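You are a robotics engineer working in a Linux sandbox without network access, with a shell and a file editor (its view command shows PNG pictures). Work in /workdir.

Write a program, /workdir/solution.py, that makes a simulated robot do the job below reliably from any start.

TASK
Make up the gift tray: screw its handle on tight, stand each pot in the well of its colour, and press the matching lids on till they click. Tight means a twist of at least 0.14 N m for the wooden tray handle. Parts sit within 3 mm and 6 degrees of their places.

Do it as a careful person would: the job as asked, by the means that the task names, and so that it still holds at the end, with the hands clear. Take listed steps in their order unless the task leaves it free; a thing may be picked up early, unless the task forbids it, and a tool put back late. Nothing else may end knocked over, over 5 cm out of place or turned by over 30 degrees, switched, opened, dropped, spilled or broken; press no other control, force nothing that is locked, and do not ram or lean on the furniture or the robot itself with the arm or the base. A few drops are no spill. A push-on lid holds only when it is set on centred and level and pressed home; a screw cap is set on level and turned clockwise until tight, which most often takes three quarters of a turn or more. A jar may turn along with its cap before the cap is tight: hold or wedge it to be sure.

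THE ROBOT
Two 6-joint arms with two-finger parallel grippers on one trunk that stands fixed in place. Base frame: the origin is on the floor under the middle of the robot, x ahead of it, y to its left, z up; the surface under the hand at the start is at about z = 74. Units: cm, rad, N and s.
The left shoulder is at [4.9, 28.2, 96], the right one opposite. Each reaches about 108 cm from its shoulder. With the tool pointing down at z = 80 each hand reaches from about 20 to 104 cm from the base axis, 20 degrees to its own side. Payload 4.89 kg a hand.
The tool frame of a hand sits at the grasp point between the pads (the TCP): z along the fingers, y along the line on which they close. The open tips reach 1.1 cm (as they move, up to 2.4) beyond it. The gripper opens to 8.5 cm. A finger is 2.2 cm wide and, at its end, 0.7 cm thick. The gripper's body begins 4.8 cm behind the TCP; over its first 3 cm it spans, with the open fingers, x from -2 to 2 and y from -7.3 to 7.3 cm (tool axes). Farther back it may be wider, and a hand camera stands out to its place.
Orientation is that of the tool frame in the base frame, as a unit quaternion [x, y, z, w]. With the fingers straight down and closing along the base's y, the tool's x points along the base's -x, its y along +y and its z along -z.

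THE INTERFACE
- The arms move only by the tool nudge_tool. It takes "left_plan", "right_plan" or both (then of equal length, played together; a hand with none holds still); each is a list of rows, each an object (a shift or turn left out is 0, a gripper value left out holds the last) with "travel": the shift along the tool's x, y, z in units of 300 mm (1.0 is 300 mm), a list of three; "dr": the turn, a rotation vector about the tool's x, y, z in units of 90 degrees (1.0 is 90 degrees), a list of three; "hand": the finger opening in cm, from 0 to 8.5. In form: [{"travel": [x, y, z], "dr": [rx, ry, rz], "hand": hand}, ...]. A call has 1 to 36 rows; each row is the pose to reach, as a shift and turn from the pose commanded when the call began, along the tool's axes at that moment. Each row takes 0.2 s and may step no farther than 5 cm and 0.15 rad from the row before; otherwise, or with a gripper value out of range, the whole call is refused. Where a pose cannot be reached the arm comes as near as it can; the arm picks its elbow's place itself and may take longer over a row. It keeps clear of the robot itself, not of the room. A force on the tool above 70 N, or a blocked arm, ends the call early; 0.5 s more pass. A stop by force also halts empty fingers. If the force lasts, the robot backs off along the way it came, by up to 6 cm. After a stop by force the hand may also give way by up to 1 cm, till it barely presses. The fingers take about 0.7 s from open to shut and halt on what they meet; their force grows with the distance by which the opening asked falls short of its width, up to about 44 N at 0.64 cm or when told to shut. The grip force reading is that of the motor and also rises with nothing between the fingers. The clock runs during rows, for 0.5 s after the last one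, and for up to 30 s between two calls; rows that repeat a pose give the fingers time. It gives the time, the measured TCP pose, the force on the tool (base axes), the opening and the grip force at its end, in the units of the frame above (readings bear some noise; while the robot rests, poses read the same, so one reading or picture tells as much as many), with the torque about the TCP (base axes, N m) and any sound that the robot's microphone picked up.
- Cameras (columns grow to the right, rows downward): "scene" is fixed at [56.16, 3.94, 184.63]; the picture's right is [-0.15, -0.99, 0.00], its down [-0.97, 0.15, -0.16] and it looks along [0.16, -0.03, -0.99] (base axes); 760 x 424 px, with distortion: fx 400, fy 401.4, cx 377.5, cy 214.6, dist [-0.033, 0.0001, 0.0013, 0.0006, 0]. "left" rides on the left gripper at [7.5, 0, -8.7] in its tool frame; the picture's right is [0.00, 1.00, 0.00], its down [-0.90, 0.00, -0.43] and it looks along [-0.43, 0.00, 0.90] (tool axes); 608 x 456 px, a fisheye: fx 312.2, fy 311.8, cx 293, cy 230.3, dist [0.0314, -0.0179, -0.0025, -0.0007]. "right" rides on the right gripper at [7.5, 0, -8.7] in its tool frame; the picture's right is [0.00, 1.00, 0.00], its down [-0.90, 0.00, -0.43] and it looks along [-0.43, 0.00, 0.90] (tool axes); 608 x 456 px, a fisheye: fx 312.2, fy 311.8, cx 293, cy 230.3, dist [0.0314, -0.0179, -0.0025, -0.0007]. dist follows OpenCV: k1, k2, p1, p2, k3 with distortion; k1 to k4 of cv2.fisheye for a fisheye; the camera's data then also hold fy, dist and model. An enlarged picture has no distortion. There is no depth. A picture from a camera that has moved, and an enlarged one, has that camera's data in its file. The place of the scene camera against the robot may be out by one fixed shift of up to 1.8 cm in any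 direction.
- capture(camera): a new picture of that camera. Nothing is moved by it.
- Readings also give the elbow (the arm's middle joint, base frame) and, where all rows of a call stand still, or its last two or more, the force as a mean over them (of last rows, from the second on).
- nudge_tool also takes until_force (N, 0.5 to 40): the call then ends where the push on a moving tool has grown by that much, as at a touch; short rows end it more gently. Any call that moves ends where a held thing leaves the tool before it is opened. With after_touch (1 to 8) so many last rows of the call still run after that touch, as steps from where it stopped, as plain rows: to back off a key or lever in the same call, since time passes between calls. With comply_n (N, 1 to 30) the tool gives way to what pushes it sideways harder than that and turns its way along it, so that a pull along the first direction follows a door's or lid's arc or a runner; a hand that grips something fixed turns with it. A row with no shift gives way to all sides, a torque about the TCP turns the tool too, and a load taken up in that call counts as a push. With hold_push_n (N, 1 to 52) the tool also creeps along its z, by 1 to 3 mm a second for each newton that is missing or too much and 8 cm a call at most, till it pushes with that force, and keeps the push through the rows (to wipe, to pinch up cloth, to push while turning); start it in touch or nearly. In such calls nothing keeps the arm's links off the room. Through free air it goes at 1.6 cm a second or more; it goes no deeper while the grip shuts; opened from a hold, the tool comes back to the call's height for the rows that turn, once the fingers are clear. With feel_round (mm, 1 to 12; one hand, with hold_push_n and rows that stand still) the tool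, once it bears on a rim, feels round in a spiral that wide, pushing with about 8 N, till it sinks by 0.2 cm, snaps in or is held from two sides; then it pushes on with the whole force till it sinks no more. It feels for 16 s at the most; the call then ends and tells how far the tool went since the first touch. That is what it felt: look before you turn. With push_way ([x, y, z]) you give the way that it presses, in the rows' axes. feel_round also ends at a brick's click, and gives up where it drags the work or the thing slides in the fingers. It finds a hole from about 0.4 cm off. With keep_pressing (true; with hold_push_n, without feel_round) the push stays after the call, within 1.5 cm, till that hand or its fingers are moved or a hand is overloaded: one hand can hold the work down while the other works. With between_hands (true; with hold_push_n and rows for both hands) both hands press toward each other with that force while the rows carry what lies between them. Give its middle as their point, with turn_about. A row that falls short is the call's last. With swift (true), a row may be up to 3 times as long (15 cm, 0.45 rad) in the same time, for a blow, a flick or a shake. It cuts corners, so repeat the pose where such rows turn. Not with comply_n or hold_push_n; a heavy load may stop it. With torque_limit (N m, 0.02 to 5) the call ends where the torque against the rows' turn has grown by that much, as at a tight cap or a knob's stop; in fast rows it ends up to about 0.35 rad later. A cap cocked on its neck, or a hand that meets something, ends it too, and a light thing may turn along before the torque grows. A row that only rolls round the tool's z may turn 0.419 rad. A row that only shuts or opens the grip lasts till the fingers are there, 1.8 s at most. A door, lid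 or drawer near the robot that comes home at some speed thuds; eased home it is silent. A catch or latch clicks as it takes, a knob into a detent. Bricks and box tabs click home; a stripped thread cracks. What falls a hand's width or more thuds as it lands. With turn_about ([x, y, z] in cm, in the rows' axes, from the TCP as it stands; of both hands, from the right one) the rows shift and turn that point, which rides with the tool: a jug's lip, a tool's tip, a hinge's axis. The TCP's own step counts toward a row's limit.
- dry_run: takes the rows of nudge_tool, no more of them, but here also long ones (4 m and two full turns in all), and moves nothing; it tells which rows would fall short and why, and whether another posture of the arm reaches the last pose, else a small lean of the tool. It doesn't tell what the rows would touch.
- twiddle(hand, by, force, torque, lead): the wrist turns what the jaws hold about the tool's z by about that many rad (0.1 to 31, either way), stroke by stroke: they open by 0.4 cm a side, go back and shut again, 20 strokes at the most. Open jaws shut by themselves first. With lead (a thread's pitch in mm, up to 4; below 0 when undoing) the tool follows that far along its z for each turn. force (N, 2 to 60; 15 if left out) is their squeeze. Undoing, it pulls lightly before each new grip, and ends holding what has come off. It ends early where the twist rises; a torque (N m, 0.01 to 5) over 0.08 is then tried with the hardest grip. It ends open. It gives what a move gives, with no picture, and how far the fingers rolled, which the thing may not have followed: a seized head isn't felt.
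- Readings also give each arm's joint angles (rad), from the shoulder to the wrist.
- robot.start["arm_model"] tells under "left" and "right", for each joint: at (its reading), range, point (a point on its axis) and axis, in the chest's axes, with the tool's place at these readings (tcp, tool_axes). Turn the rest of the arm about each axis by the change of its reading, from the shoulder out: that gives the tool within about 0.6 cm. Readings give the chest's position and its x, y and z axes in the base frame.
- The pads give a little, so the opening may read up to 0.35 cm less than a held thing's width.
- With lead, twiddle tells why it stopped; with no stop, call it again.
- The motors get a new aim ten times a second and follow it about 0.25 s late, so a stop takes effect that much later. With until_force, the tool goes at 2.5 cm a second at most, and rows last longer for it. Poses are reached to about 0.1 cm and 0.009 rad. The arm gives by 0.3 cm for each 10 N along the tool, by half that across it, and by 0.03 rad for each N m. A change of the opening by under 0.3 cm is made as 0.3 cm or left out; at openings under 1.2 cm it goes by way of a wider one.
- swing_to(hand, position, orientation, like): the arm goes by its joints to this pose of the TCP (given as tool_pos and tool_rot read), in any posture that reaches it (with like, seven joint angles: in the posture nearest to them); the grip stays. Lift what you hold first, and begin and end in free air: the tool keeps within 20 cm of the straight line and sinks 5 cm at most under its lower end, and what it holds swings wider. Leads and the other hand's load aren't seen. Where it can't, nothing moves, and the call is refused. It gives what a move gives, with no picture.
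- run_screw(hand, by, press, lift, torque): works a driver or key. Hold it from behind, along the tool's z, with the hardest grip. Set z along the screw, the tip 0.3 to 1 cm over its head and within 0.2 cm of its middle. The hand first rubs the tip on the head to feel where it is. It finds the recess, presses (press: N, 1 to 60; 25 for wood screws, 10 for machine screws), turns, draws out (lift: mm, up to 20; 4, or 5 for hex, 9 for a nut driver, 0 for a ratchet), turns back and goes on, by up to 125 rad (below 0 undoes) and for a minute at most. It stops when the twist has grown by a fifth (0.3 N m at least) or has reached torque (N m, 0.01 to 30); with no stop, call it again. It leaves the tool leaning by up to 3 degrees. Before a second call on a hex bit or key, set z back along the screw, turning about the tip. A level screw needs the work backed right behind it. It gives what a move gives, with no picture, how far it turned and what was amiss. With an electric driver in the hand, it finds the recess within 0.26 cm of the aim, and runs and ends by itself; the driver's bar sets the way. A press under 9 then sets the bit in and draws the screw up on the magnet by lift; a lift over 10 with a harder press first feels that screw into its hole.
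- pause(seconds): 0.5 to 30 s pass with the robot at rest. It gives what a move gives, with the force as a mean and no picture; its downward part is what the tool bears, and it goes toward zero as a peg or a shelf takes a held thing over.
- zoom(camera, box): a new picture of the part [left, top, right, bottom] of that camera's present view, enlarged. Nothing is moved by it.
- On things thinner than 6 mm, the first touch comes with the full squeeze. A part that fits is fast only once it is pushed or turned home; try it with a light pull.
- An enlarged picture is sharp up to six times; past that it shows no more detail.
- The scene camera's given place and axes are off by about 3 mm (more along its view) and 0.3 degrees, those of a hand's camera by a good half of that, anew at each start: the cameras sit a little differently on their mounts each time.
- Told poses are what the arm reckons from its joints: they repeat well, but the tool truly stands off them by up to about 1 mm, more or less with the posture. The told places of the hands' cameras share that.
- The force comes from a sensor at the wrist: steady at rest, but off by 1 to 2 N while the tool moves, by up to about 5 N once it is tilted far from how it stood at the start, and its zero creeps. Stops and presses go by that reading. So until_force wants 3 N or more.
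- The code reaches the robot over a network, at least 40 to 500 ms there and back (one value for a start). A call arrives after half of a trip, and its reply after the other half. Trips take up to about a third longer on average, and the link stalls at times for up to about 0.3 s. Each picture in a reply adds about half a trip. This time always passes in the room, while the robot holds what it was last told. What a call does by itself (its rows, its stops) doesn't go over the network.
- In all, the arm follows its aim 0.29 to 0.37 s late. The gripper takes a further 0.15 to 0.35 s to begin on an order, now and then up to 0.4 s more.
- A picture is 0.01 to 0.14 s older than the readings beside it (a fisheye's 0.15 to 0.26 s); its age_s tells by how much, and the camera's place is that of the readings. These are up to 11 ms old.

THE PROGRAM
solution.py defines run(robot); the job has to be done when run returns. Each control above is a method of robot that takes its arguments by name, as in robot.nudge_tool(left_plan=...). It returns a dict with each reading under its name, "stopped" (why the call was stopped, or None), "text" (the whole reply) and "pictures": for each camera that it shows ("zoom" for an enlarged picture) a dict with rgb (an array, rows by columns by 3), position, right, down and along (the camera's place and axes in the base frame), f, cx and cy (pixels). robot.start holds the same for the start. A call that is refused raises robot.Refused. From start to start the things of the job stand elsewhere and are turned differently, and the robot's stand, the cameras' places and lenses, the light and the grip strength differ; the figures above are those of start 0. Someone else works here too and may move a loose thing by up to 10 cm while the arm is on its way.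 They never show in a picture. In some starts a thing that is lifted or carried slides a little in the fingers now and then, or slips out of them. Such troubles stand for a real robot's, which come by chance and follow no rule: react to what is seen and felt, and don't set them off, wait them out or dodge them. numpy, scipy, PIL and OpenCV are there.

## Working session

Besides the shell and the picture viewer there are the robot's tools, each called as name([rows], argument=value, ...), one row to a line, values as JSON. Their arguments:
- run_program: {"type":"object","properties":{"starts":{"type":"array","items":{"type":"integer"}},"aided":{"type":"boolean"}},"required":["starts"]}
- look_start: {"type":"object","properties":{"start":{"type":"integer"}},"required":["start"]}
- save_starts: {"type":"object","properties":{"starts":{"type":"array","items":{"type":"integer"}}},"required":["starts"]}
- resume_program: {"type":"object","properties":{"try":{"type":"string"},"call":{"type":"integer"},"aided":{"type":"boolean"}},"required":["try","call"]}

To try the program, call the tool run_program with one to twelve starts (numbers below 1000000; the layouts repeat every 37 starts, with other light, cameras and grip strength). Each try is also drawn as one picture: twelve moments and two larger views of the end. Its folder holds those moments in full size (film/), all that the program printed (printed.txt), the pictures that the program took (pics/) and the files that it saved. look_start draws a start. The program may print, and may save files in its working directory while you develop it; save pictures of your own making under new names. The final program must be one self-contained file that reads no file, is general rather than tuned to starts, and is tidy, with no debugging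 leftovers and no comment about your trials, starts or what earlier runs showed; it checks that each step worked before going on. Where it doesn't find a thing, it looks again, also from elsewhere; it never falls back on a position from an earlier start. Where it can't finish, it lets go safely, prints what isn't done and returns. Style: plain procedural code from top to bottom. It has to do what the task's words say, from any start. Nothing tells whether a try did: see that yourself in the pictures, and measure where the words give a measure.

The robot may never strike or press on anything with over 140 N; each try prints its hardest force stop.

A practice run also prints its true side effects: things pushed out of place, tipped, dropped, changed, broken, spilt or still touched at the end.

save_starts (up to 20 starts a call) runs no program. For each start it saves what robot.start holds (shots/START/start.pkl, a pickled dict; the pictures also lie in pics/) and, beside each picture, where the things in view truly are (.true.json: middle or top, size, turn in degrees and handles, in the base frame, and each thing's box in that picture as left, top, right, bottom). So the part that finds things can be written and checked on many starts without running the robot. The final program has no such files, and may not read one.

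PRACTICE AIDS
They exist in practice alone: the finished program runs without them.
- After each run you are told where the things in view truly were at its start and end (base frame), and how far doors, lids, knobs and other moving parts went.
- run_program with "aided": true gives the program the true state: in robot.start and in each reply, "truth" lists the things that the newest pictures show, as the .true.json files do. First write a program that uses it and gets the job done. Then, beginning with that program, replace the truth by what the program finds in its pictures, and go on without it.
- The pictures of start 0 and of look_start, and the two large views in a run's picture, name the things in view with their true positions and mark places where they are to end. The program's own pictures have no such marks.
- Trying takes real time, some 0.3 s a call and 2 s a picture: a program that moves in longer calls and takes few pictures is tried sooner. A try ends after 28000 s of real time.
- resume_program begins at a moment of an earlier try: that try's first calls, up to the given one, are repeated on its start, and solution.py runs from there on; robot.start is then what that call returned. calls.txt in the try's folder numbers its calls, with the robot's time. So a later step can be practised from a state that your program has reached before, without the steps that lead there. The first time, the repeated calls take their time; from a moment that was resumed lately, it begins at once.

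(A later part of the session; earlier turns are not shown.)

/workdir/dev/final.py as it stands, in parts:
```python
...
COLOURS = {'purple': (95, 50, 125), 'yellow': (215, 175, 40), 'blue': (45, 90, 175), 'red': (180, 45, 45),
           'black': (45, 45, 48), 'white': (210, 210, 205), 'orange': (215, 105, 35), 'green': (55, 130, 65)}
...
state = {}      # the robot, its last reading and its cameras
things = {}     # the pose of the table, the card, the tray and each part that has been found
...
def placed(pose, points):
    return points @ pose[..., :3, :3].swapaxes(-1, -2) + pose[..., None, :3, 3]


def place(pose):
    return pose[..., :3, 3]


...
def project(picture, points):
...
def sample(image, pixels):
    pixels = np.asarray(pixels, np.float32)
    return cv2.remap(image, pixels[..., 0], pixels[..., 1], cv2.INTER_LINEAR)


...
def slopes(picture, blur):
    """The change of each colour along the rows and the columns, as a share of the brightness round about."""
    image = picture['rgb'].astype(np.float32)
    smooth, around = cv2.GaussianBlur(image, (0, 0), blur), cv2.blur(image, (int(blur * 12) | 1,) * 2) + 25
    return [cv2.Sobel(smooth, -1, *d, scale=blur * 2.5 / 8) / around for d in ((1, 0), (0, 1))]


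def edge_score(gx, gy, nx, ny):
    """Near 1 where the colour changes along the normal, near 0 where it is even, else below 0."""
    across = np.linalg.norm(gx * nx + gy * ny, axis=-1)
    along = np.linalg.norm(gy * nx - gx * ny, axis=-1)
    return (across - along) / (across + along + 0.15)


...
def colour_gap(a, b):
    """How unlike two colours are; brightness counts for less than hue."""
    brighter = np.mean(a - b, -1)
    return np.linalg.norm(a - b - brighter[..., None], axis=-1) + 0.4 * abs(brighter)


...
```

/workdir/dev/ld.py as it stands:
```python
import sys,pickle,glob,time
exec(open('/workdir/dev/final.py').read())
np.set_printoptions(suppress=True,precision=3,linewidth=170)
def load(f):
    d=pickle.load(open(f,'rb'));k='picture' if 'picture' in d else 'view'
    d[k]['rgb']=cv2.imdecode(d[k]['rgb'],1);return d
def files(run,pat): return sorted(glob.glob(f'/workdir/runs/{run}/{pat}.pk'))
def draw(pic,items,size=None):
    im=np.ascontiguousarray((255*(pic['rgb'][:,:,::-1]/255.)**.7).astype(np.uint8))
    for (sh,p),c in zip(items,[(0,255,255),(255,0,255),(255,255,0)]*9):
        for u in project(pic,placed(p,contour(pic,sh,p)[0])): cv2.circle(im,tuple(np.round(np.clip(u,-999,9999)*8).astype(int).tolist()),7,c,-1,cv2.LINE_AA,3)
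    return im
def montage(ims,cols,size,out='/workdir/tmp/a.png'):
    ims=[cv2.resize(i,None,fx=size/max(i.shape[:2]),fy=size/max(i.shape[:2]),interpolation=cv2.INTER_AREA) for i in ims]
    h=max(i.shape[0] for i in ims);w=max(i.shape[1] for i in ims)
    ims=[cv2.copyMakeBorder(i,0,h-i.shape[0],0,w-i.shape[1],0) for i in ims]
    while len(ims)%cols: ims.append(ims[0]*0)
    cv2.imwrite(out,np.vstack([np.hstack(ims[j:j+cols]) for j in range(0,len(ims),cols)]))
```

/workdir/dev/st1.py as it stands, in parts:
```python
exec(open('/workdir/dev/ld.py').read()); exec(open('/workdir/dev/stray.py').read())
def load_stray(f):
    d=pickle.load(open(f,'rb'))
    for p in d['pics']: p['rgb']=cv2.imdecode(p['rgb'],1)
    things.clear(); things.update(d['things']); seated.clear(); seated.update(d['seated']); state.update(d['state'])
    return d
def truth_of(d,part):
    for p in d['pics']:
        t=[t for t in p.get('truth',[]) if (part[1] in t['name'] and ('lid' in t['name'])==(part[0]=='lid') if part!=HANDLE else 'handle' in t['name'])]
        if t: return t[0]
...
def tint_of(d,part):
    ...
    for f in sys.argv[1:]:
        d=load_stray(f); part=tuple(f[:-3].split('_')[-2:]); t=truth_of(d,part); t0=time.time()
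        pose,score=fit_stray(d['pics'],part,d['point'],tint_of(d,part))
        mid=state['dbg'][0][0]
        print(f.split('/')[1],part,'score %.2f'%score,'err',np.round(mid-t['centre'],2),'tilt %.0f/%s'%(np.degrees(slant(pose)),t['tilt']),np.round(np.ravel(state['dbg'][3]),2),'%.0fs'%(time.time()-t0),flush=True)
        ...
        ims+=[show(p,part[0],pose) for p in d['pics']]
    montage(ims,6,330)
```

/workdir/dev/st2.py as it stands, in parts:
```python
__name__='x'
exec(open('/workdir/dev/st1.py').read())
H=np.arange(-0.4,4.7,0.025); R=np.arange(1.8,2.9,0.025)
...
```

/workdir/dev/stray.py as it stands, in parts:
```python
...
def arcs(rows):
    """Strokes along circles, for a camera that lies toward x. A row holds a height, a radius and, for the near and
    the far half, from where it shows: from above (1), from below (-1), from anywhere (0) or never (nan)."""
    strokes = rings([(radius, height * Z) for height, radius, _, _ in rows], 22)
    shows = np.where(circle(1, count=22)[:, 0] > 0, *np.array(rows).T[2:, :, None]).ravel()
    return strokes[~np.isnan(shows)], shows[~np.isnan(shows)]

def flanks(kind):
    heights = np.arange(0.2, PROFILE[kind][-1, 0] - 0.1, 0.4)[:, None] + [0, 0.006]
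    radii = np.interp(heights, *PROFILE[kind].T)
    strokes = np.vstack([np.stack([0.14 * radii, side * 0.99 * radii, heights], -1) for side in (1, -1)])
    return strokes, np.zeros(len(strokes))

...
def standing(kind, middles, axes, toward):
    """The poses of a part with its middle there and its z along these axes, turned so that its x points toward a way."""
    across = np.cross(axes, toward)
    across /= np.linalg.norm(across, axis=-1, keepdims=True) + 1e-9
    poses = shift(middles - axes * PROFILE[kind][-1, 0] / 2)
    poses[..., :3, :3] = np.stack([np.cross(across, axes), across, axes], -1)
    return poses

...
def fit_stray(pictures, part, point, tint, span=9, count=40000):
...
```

View /workdir/tmp/a.png

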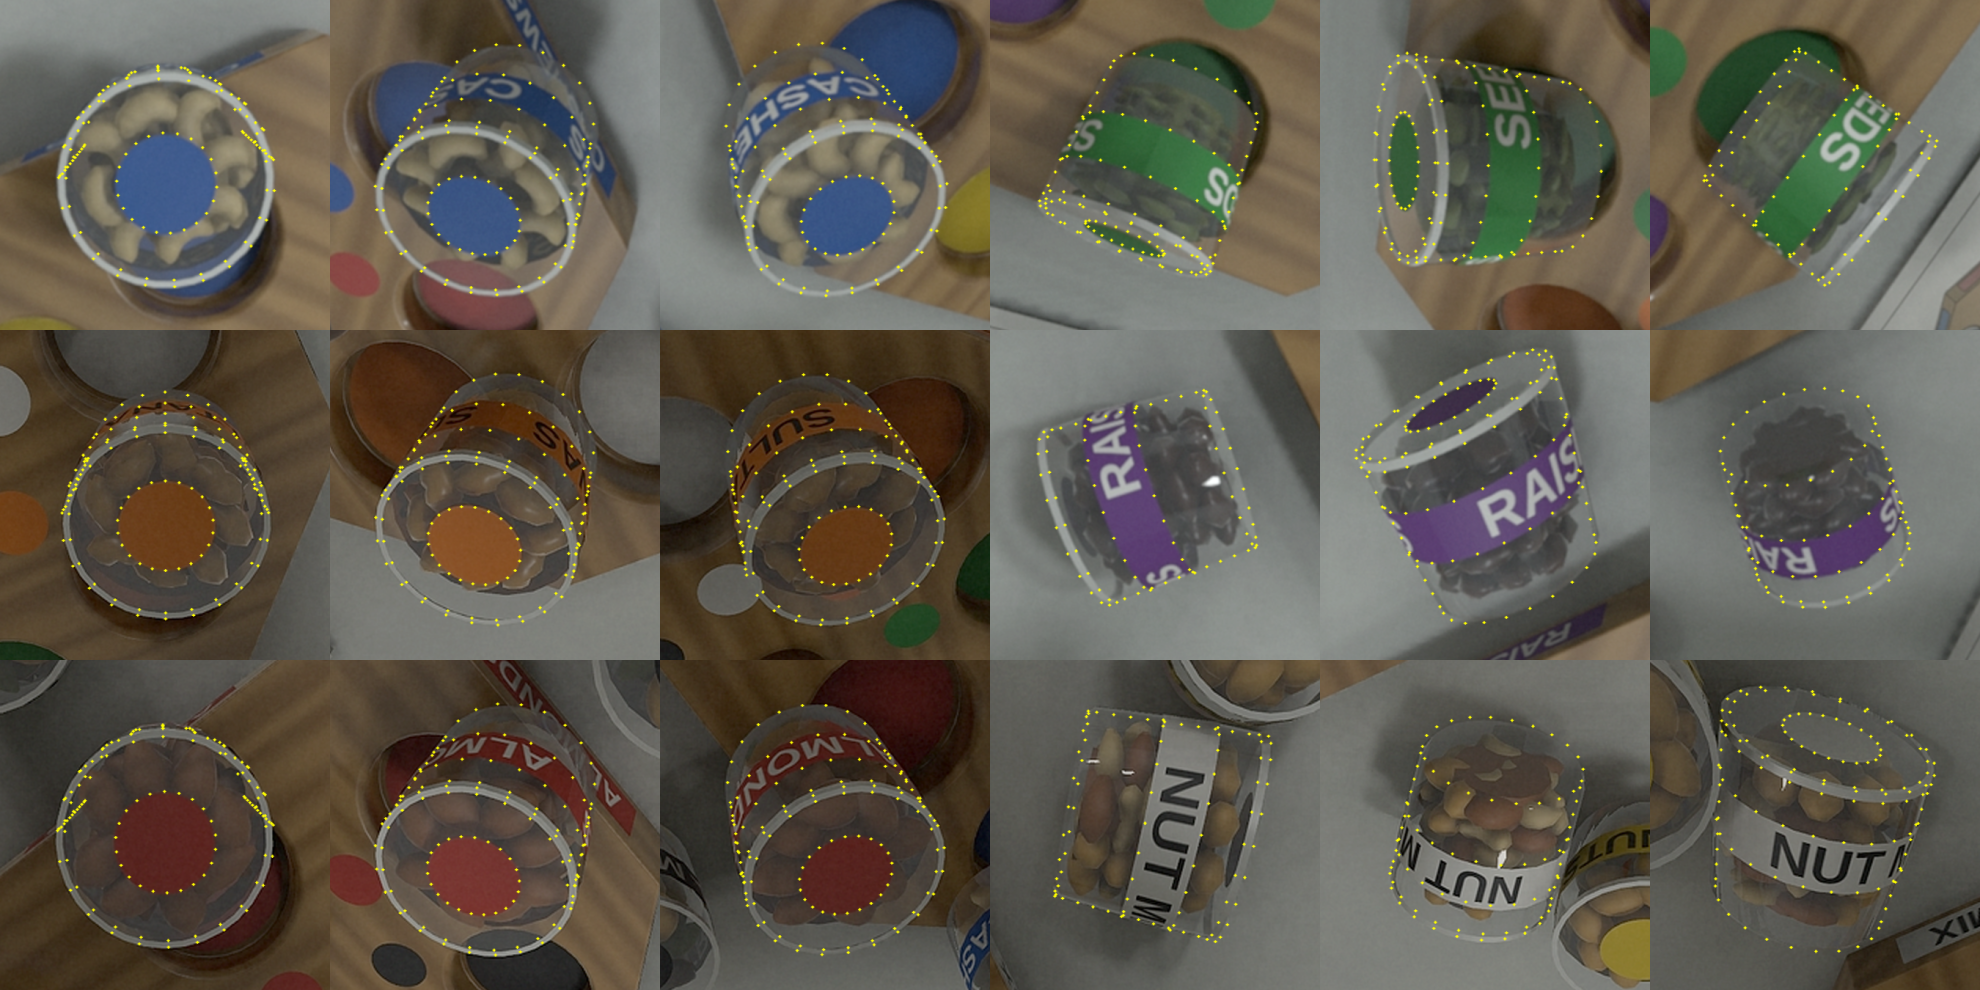

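```bash
cd /workdir; python3 - <<'EOF'
import pickle,cv2,numpy as np,glob
exec(open('/workdir/dev/ld.py').read())
ims=[]
for f in sorted(glob.glob('runs/019_start*/stray_lid*.pk')):
    d=pickle.load(open(f,'rb')); p=d['pics'][1]; im=cv2.imdecode(p['rgb'],1); im=np.ascontiguousarray((255*(im[:,:,::-1]/255.)**.75).astype(np.uint8))
    cv2.putText(im,f[9:].replace('stray_lid_',''),(5,25),0,.9,(0,255,255),2); ims.append(im)
    col=f.split('_')[-1][:-3]
    print(f,d['point'],[[ (t['centre'],t['tilt']) for t in p.get('truth',[]) if col in t['name'] and 'lid' in t['name']] for p in d['pics']])
montage(ims,5,390)
EOF
```

```text
runs/019_start10/stray_lid_black.pk [91.277 14.303 77.   ] [[], [], []]
runs/019_start10/stray_lid_blue.pk [73.837 14.135 77.   ] [[([73.9, 14.6, 75.9], 31)], [([73.9, 14.6, 75.9], 31)], [([73.9, 14.6, 75.9], 31)]]
runs/019_start10/stray_lid_green.pk [88.462 -3.3   77.   ] [[], [], []]
runs/019_start10/stray_lid_orange.pk [91.082 -0.471 77.   ] [[], [], []]
runs/019_start10/stray_lid_purple.pk [74.085 -5.995 77.   ] [[([73.8, -6.6, 74.6], 0)], [([73.8, -6.6, 74.6], 0)], [([73.8, -6.6, 74.6], 0)]]
runs/019_start10/stray_lid_red.pk [82.894 17.862 77.   ] [[], [], []]
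runs/019_start10/stray_lid_yellow.pk [69.758  4.432 77.   ] [[([70.2, 4.6, 75.8], 28)], [([70.2, 4.6, 75.8], 28)], [([70.2, 4.6, 75.8], 28)]]
runs/019_start5/stray_lid_black.pk [72.449  6.612 77.   ] [[], [], []]
runs/019_start5/stray_lid_blue.pk [ 70.931 -10.764  77.   ] [[], [], []]
runs/019_start5/stray_lid_orange.pk [87.135  4.99  77.   ] [[], [], []]
runs/019_start5/stray_lid_purple.pk [ 90.991 -12.46   77.   ] [[([91.2, -13.0, 74.6], 0)], [([91.2, -13.0, 74.6], 0)], [([91.2, -13.0, 74.6], 0)]]
runs/019_start5/stray_lid_red.pk [68.097 -1.389 77.   ] [[], [], []]
runs/019_start5/stray_lid_white.pk [80.543  8.937 77.   ] [[], [], []]
runs/019_start5/stray_lid_yellow.pk [ 80.196 -15.761  77.   ] [[([79.9, -15.2, 75.8], 30)], [([79.9, -15.2, 75.8], 30)], [([79.9, -15.2, 75.8], 30)]]
```

View /workdir/tmp/a.png

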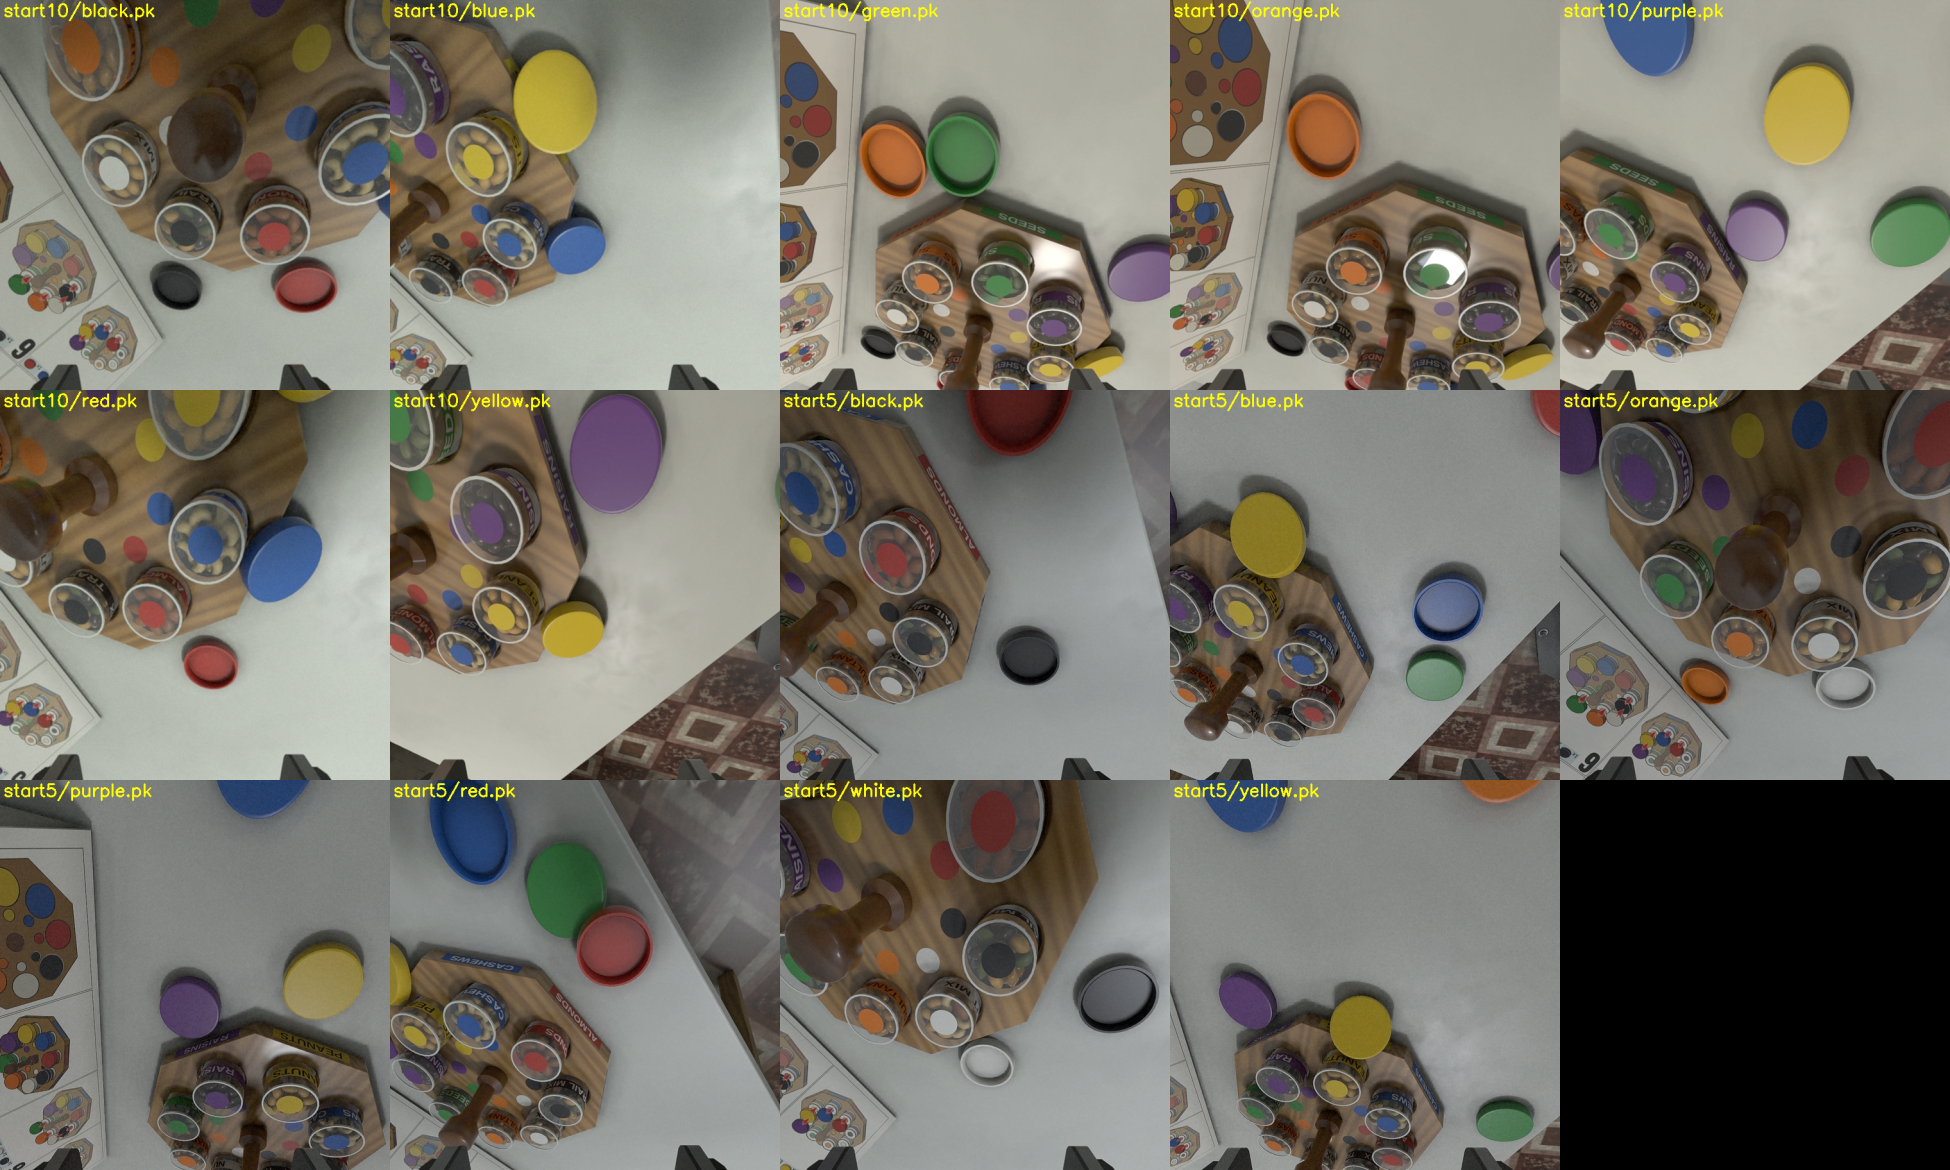

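```bash
cd /workdir; python3 - <<'EOF'
s=open('/workdir/dev/st1.py').read()
s=s.replace("t=truth_of(d,part); t0","t=truth_of(d,part) or dict(centre=np.zeros(3),tilt=None); t0").replace("tint_of(d,part))\n        mid","tint_of(d,part),12,60000)\n        mid")
s=s.replace("montage(ims,6,330)","montage(ims,6,300,os.environ.get('OUT','/workdir/tmp/a.png'))")
open('/workdir/dev/st1.py','w').write(s)
EOF
OUT=tmp/b.png python3 dev/st1.py runs/019_start5/stray_lid*.pk > tmp/o1 & OUT=tmp/c.png python3 dev/st1.py runs/019_start10/stray_lid*.pk > tmp/o2; wait; cat tmp/o1 tmp/o2; python3 -c "
import cv2,numpy as np
cv2.imwrite('tmp/a.png',cv2.resize(np.vstack([cv2.imread('tmp/b.png'),cv2.imread('tmp/c.png')]),None,fx=.75,fy=.75,interpolation=cv2.INTER_AREA))"
```

```text
019_start5 ('lid', 'black') score 0.66 err [68.9  12.11 74.52] tilt 1/None [0.69 0.64 0.65 0.74 0.63 0.72] 5s
019_start5 ('lid', 'blue') score 0.56 err [ 65.14 -15.54  74.53] tilt 3/None [0.69 0.79 0.61 0.11 0.67 0.68] 5s
019_start5 ('lid', 'orange') score 0.63 err [95.4   9.32 74.57] tilt 1/None [0.65 0.76 0.62 0.72 0.62 0.77] 5s
019_start5 ('lid', 'purple') score 0.60 err [ 0.15 -0.11 -0.06] tilt 1/0 [0.61 0.96 0.61 0.78 0.58 0.93] 5s
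019_start5 ('lid', 'red') score 0.61 err [61.94 -4.45 75.3 ] tilt 164/None [0.65 0.34 0.65 0.58 0.53 0.48] 5s
019_start5 ('lid', 'white') score 0.65 err [81.42 14.41 74.65] tilt 3/None [0.72 0.85 0.6  0.82 0.61 0.93] 5s
019_start5 ('lid', 'yellow') score 0.61 err [ 0.02 -0.09  0.05] tilt 31/30 [0.59 0.78 0.73 0.65 0.51 0.94] 5s
019_start10 ('lid', 'black') score 0.67 err [94.92 19.67 74.66] tilt 2/None [0.66 0.91 0.64 0.82 0.72 0.94] 5s
019_start10 ('lid', 'blue') score 0.63 err [-0.06 -0.1  -0.1 ] tilt 29/31 [0.66 0.69 0.66 0.6  0.57 0.86] 5s
019_start10 ('lid', 'green') score 0.58 err [91.11 -9.4  74.5 ] tilt 178/None [0.57 0.68 0.62 0.67 0.56 0.73] 5s
019_start10 ('lid', 'orange') score 0.64 err [96.22 -6.94 74.58] tilt 1/None [0.65 0.55 0.65 0.66 0.61 0.46] 5s
019_start10 ('lid', 'purple') score 0.59 err [-0.1  -0.13 -0.07] tilt 1/0 [0.54 0.99 0.59 0.33 0.66 0.96] 5s
019_start10 ('lid', 'red') score 0.67 err [82.31 22.44 74.49] tilt 1/None [0.69 0.73 0.66 0.67 0.65 0.76] 5s
019_start10 ('lid', 'yellow') score 0.69 err [-0.11 -0.07 -0.05] tilt 28/28 [0.7  0.86 0.7  0.87 0.67 0.72] 5s
```

View /workdir/tmp/a.png

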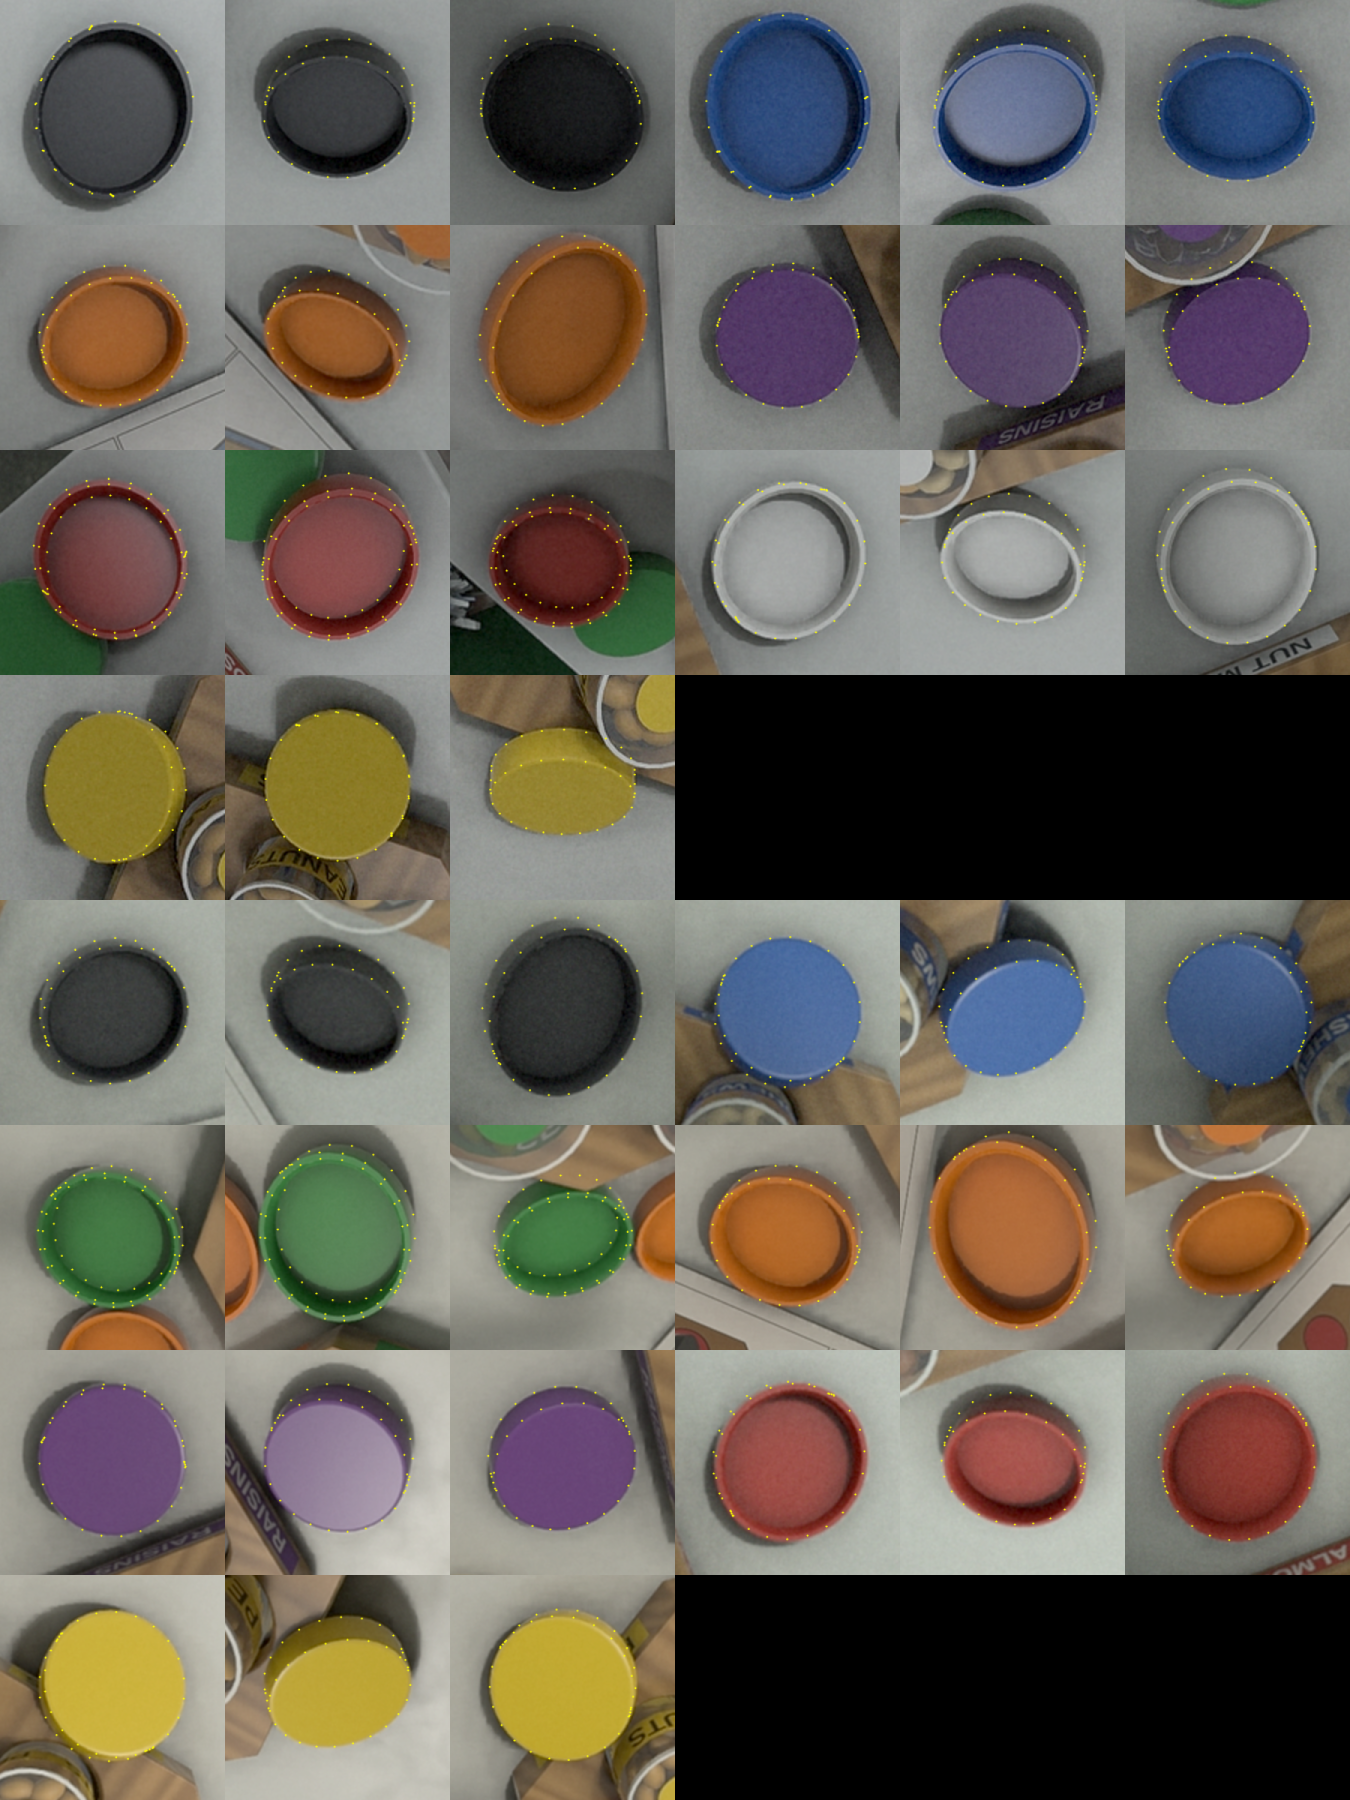

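```bash
cd /workdir; cat > dev/st3.py <<'EOF'
__name__='x'
exec(open('/workdir/dev/st1.py').read())
CREASES['lid']=[(0.03, 2.72, 0, -1), (1.19, 2.72, 0, 1)]
EDGES['lid']=[np.concatenate(b) for b in zip(arcs(CREASES['lid']),flanks('lid'))]
H=np.arange(-0.2,1.5,0.025); R=np.arange(2.0,2.9,0.025)
res=[]
for f in sorted(glob.glob('runs/019_start*/stray_lid*.pk')):
    d=load_stray(f); part=tuple(f[:-3].split('_')[-2:]); t=truth_of(d,part)
    pose,score=fit_stray(d['pics'],part,d['point'],tint_of(d,part),12,60000); mid,ax=state['dbg'][0][0],state['dbg'][1][0]
    ax=ax*np.sign(ax[2]); acc=[]
    for p in d['pics']:
        tw=place(p['pose'])-mid; P=standing('lid',mid,ax,tw); gx,gy=slopes(p,1.2)
        ph=np.linspace(-1.1,1.1,25)+np.pi
        pts=np.stack(np.broadcast_arrays(R[None,:,None]*np.cos(ph),R[None,:,None]*np.sin(ph),H[:,None,None]),-1).reshape(-1,25,3)
        tg=np.stack([-np.sin(ph),np.cos(ph),0*ph],-1)*.01
        a=project(p,placed(P,pts)).astype(np.float32);b=project(p,placed(P,pts+tg)).astype(np.float32);L=np.linalg.norm(b-a,axis=-1);dx,dy=np.moveaxis((b-a)/L[...,None],-1,0)[...,None]
        acc.append(np.average(edge_score(sample(gx,a),sample(gy,a),dy,-dx),1,L).reshape(len(H),len(R)))
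    res.append((f,t is None,np.array(acc),score))
pickle.dump(res,open('tmp/lidmaps.pk','wb'))
F=np.array([a.mean(0) for _,fl,a,_ in res if fl]);U=np.array([a.mean(0) for _,fl,a,_ in res if not fl])
gap=F.min(0)-U.max(0); 
for i,j in np.argwhere((gap==maximum_filter(gap,5))&(gap>.08)): print('h %.2f r %.2f'%(H[i],R[j]),'flipped',F[:,i,j].round(2),'upright',U[:,i,j].round(2))
print([round(r[3],2) for r in res])
EOF
python3 dev/st3.py
```

```text
h -0.13 r 2.57 flipped [0.57 0.41 0.53 0.56 0.4  0.51 0.43 0.46 0.41] upright [ 0.01 -0.01  0.01 -0.03  0.01]
h -0.08 r 2.77 flipped [0.38 0.46 0.38 0.47 0.46 0.38 0.38 0.55 0.52] upright [0.01 0.11 0.05 0.   0.18]
h 0.02 r 2.60 flipped [0.39 0.46 0.43 0.5  0.4  0.44 0.43 0.47 0.39] upright [ 0.    0.    0.   -0.03  0.02]
h 0.10 r 2.75 flipped [0.39 0.46 0.41 0.5  0.4  0.39 0.43 0.52 0.57] upright [ 0.02  0.12  0.07 -0.02  0.18]
h 0.22 r 2.50 flipped [0.42 0.48 0.36 0.53 0.39 0.39 0.43 0.45 0.36] upright [ 0.   -0.    0.   -0.02  0.  ]
h 0.30 r 2.72 flipped [0.41 0.4  0.47 0.46 0.41 0.44 0.46 0.54 0.56] upright [0.05 0.14 0.12 0.   0.19]
h 0.37 r 2.42 flipped [0.43 0.49 0.35 0.53 0.35 0.38 0.45 0.48 0.38] upright [ 0.   -0.    0.   -0.02  0.  ]
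h 0.45 r 2.17 flipped [0.55 0.46 0.55 0.49 0.45 0.49 0.51 0.53 0.46] upright [ 0.02 -0.01  0.    0.01  0.02]
h 0.57 r 2.32 flipped [0.4  0.51 0.38 0.52 0.32 0.4  0.46 0.53 0.34] upright [-0.   -0.01  0.   -0.02  0.  ]
h 0.67 r 2.25 flipped [0.44 0.5  0.4  0.53 0.35 0.37 0.47 0.53 0.35] upright [-0.01 -0.01  0.   -0.02  0.02]
h 0.72 r 2.05 flipped [0.52 0.48 0.46 0.48 0.44 0.44 0.54 0.51 0.42] upright [ 0.01 -0.01  0.    0.01  0.01]
h 0.82 r 2.42 flipped [0.36 0.37 0.49 0.47 0.34 0.36 0.45 0.48 0.55] upright [0.   0.01 0.01 0.   0.01]
h 0.95 r 2.45 flipped [0.49 0.41 0.5  0.44 0.45 0.4  0.49 0.55 0.59] upright [0.02 0.04 0.05 0.01 0.04]
h 1.00 r 2.00 flipped [0.43 0.46 0.46 0.46 0.39 0.36 0.45 0.49 0.45] upright [ 0.   -0.01  0.01 -0.02  0.01]
h 1.07 r 2.35 flipped [0.42 0.37 0.5  0.51 0.38 0.38 0.48 0.47 0.56] upright [ 0.    0.    0.02 -0.    0.01]
[np.float64(0.67), np.float64(0.62), np.float64(0.56), np.float64(0.64), np.float64(0.59), np.float64(0.67), np.float64(0.69), np.float64(0.65), np.float64(0.56), np.float64(0.63), np.float64(0.6), np.float64(0.61), np.float64(0.66), np.float64(0.61)]
```

```bash
cd /workdir; cat > dev/st4.py <<'EOF'
__name__='x'
exec(open('/workdir/dev/st1.py').read())
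s=pickle.load(open('shots/0/start.pkl','rb'))
for j in s['arm_model']['left']['joints'] if 'joints' in s['arm_model']['left'] else [s['arm_model']['left']]: print(j)
named=np.log(np.array(list(COLOURS.values()))+10); out=[]
for f in sorted(glob.glob('runs/01[89]_start*/stray_*.pk')):
    d=load_stray(f); pal=np.array([tint_of(d,('pot',c)) for c in COLOURS])
    for p in d['pics']:
        u=project(p,placed(things['tray'],np.array([[0,0,4.5],[0,0,8.5],[0,0,7],[0,0,3]])))
        if np.all(u>10) and np.all(u<np.array(p['rgb'].shape[1::-1])-10):
            c=np.log(np.median(sample(p['rgb'],u[None])[0],0)+10); out.append(np.exp(c-(pal-named).mean(0))-10)
out=np.array(out);print(len(out),np.median(out,0),np.percentile(colour_gap(np.log(out+10),np.log(np.median(out,0)+10)),[50,80,95]))
EOF
python3 dev/st4.py | cut -c1-900; grep -h "see_load" runs/017_start{6,8,12}/log.txt | awk '{print $5}' | sort -n | awk '{a[NR]=$1} END {print a[1],a[int(NR*.05)],a[int(NR/2)],a[NR]}'; grep -h " set_fingers\|/set_fingers" runs/017_start6/log.txt | grep pick_up | awk '{print $(NF-1),$NF}' | sort | uniq -c | sort -k2 | awk '$2<5.6' | head -30
```

```text
{'at': [0.07941, 0.06894, 0.0, 1.78757, 1.85668, 1.57045, 0.07924], 'range': [[-2.96706, 2.96706], [-1.65806, 1.95477], [0.0, 0.0], [0.03491, 2.86234], [-1.15192, 4.76475], [-2.96706, 2.96706], [-3.05433, 3.05433]], 'point': [[6.0, 42.0, 0.0], [4.9, 28.24, 0.0], [4.9, 28.24, 0.0], [8.86, 41.07, 42.4], [46.36, 38.08, 31.35], [45.35, 25.42, 31.35], [55.32, 24.62, 21.35]], 'axis': [[0.0, 0.0, -1.0], [0.0794, 0.9968, 0.0], [0.0, 0.0, 0.0], [0.0794, 0.9968, 0.0], [-0.0794, -0.9968, 0.0], [0.9968, -0.0794, 0.0001], [0.0, 0.0004, 1.0]], 'slides': [False, False, False, False, False, False, False], 'tcp': [55.32, 24.62, 7.15], 'tool_axes': [[-1.0, 0.0002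, 0.0], [0.0002, 1.0, -0.0004], [0.0, -0.0004, -1.0]]}
26 [79.924 48.596 31.922] [0.185 0.232 0.337]
0.31 0.42 0.54 0.70
      1 3.21 20.1
      1 4.44 11.3
      1 4.44 11.8
      1 4.47 10.4
      1 4.47 10.9
      1 4.47 11.8
      1 4.47 12.0
      1 4.47 12.1
      1 4.53 11.4
      1 4.8 0.0
      1 5.37 20.1
      1 5.4 19.7
      1 5.4 20.1
      1 5.4 20.3
      1 5.4 20.4
      1 5.43 19.5
      1 5.43 20.0
      1 5.43 20.1
```

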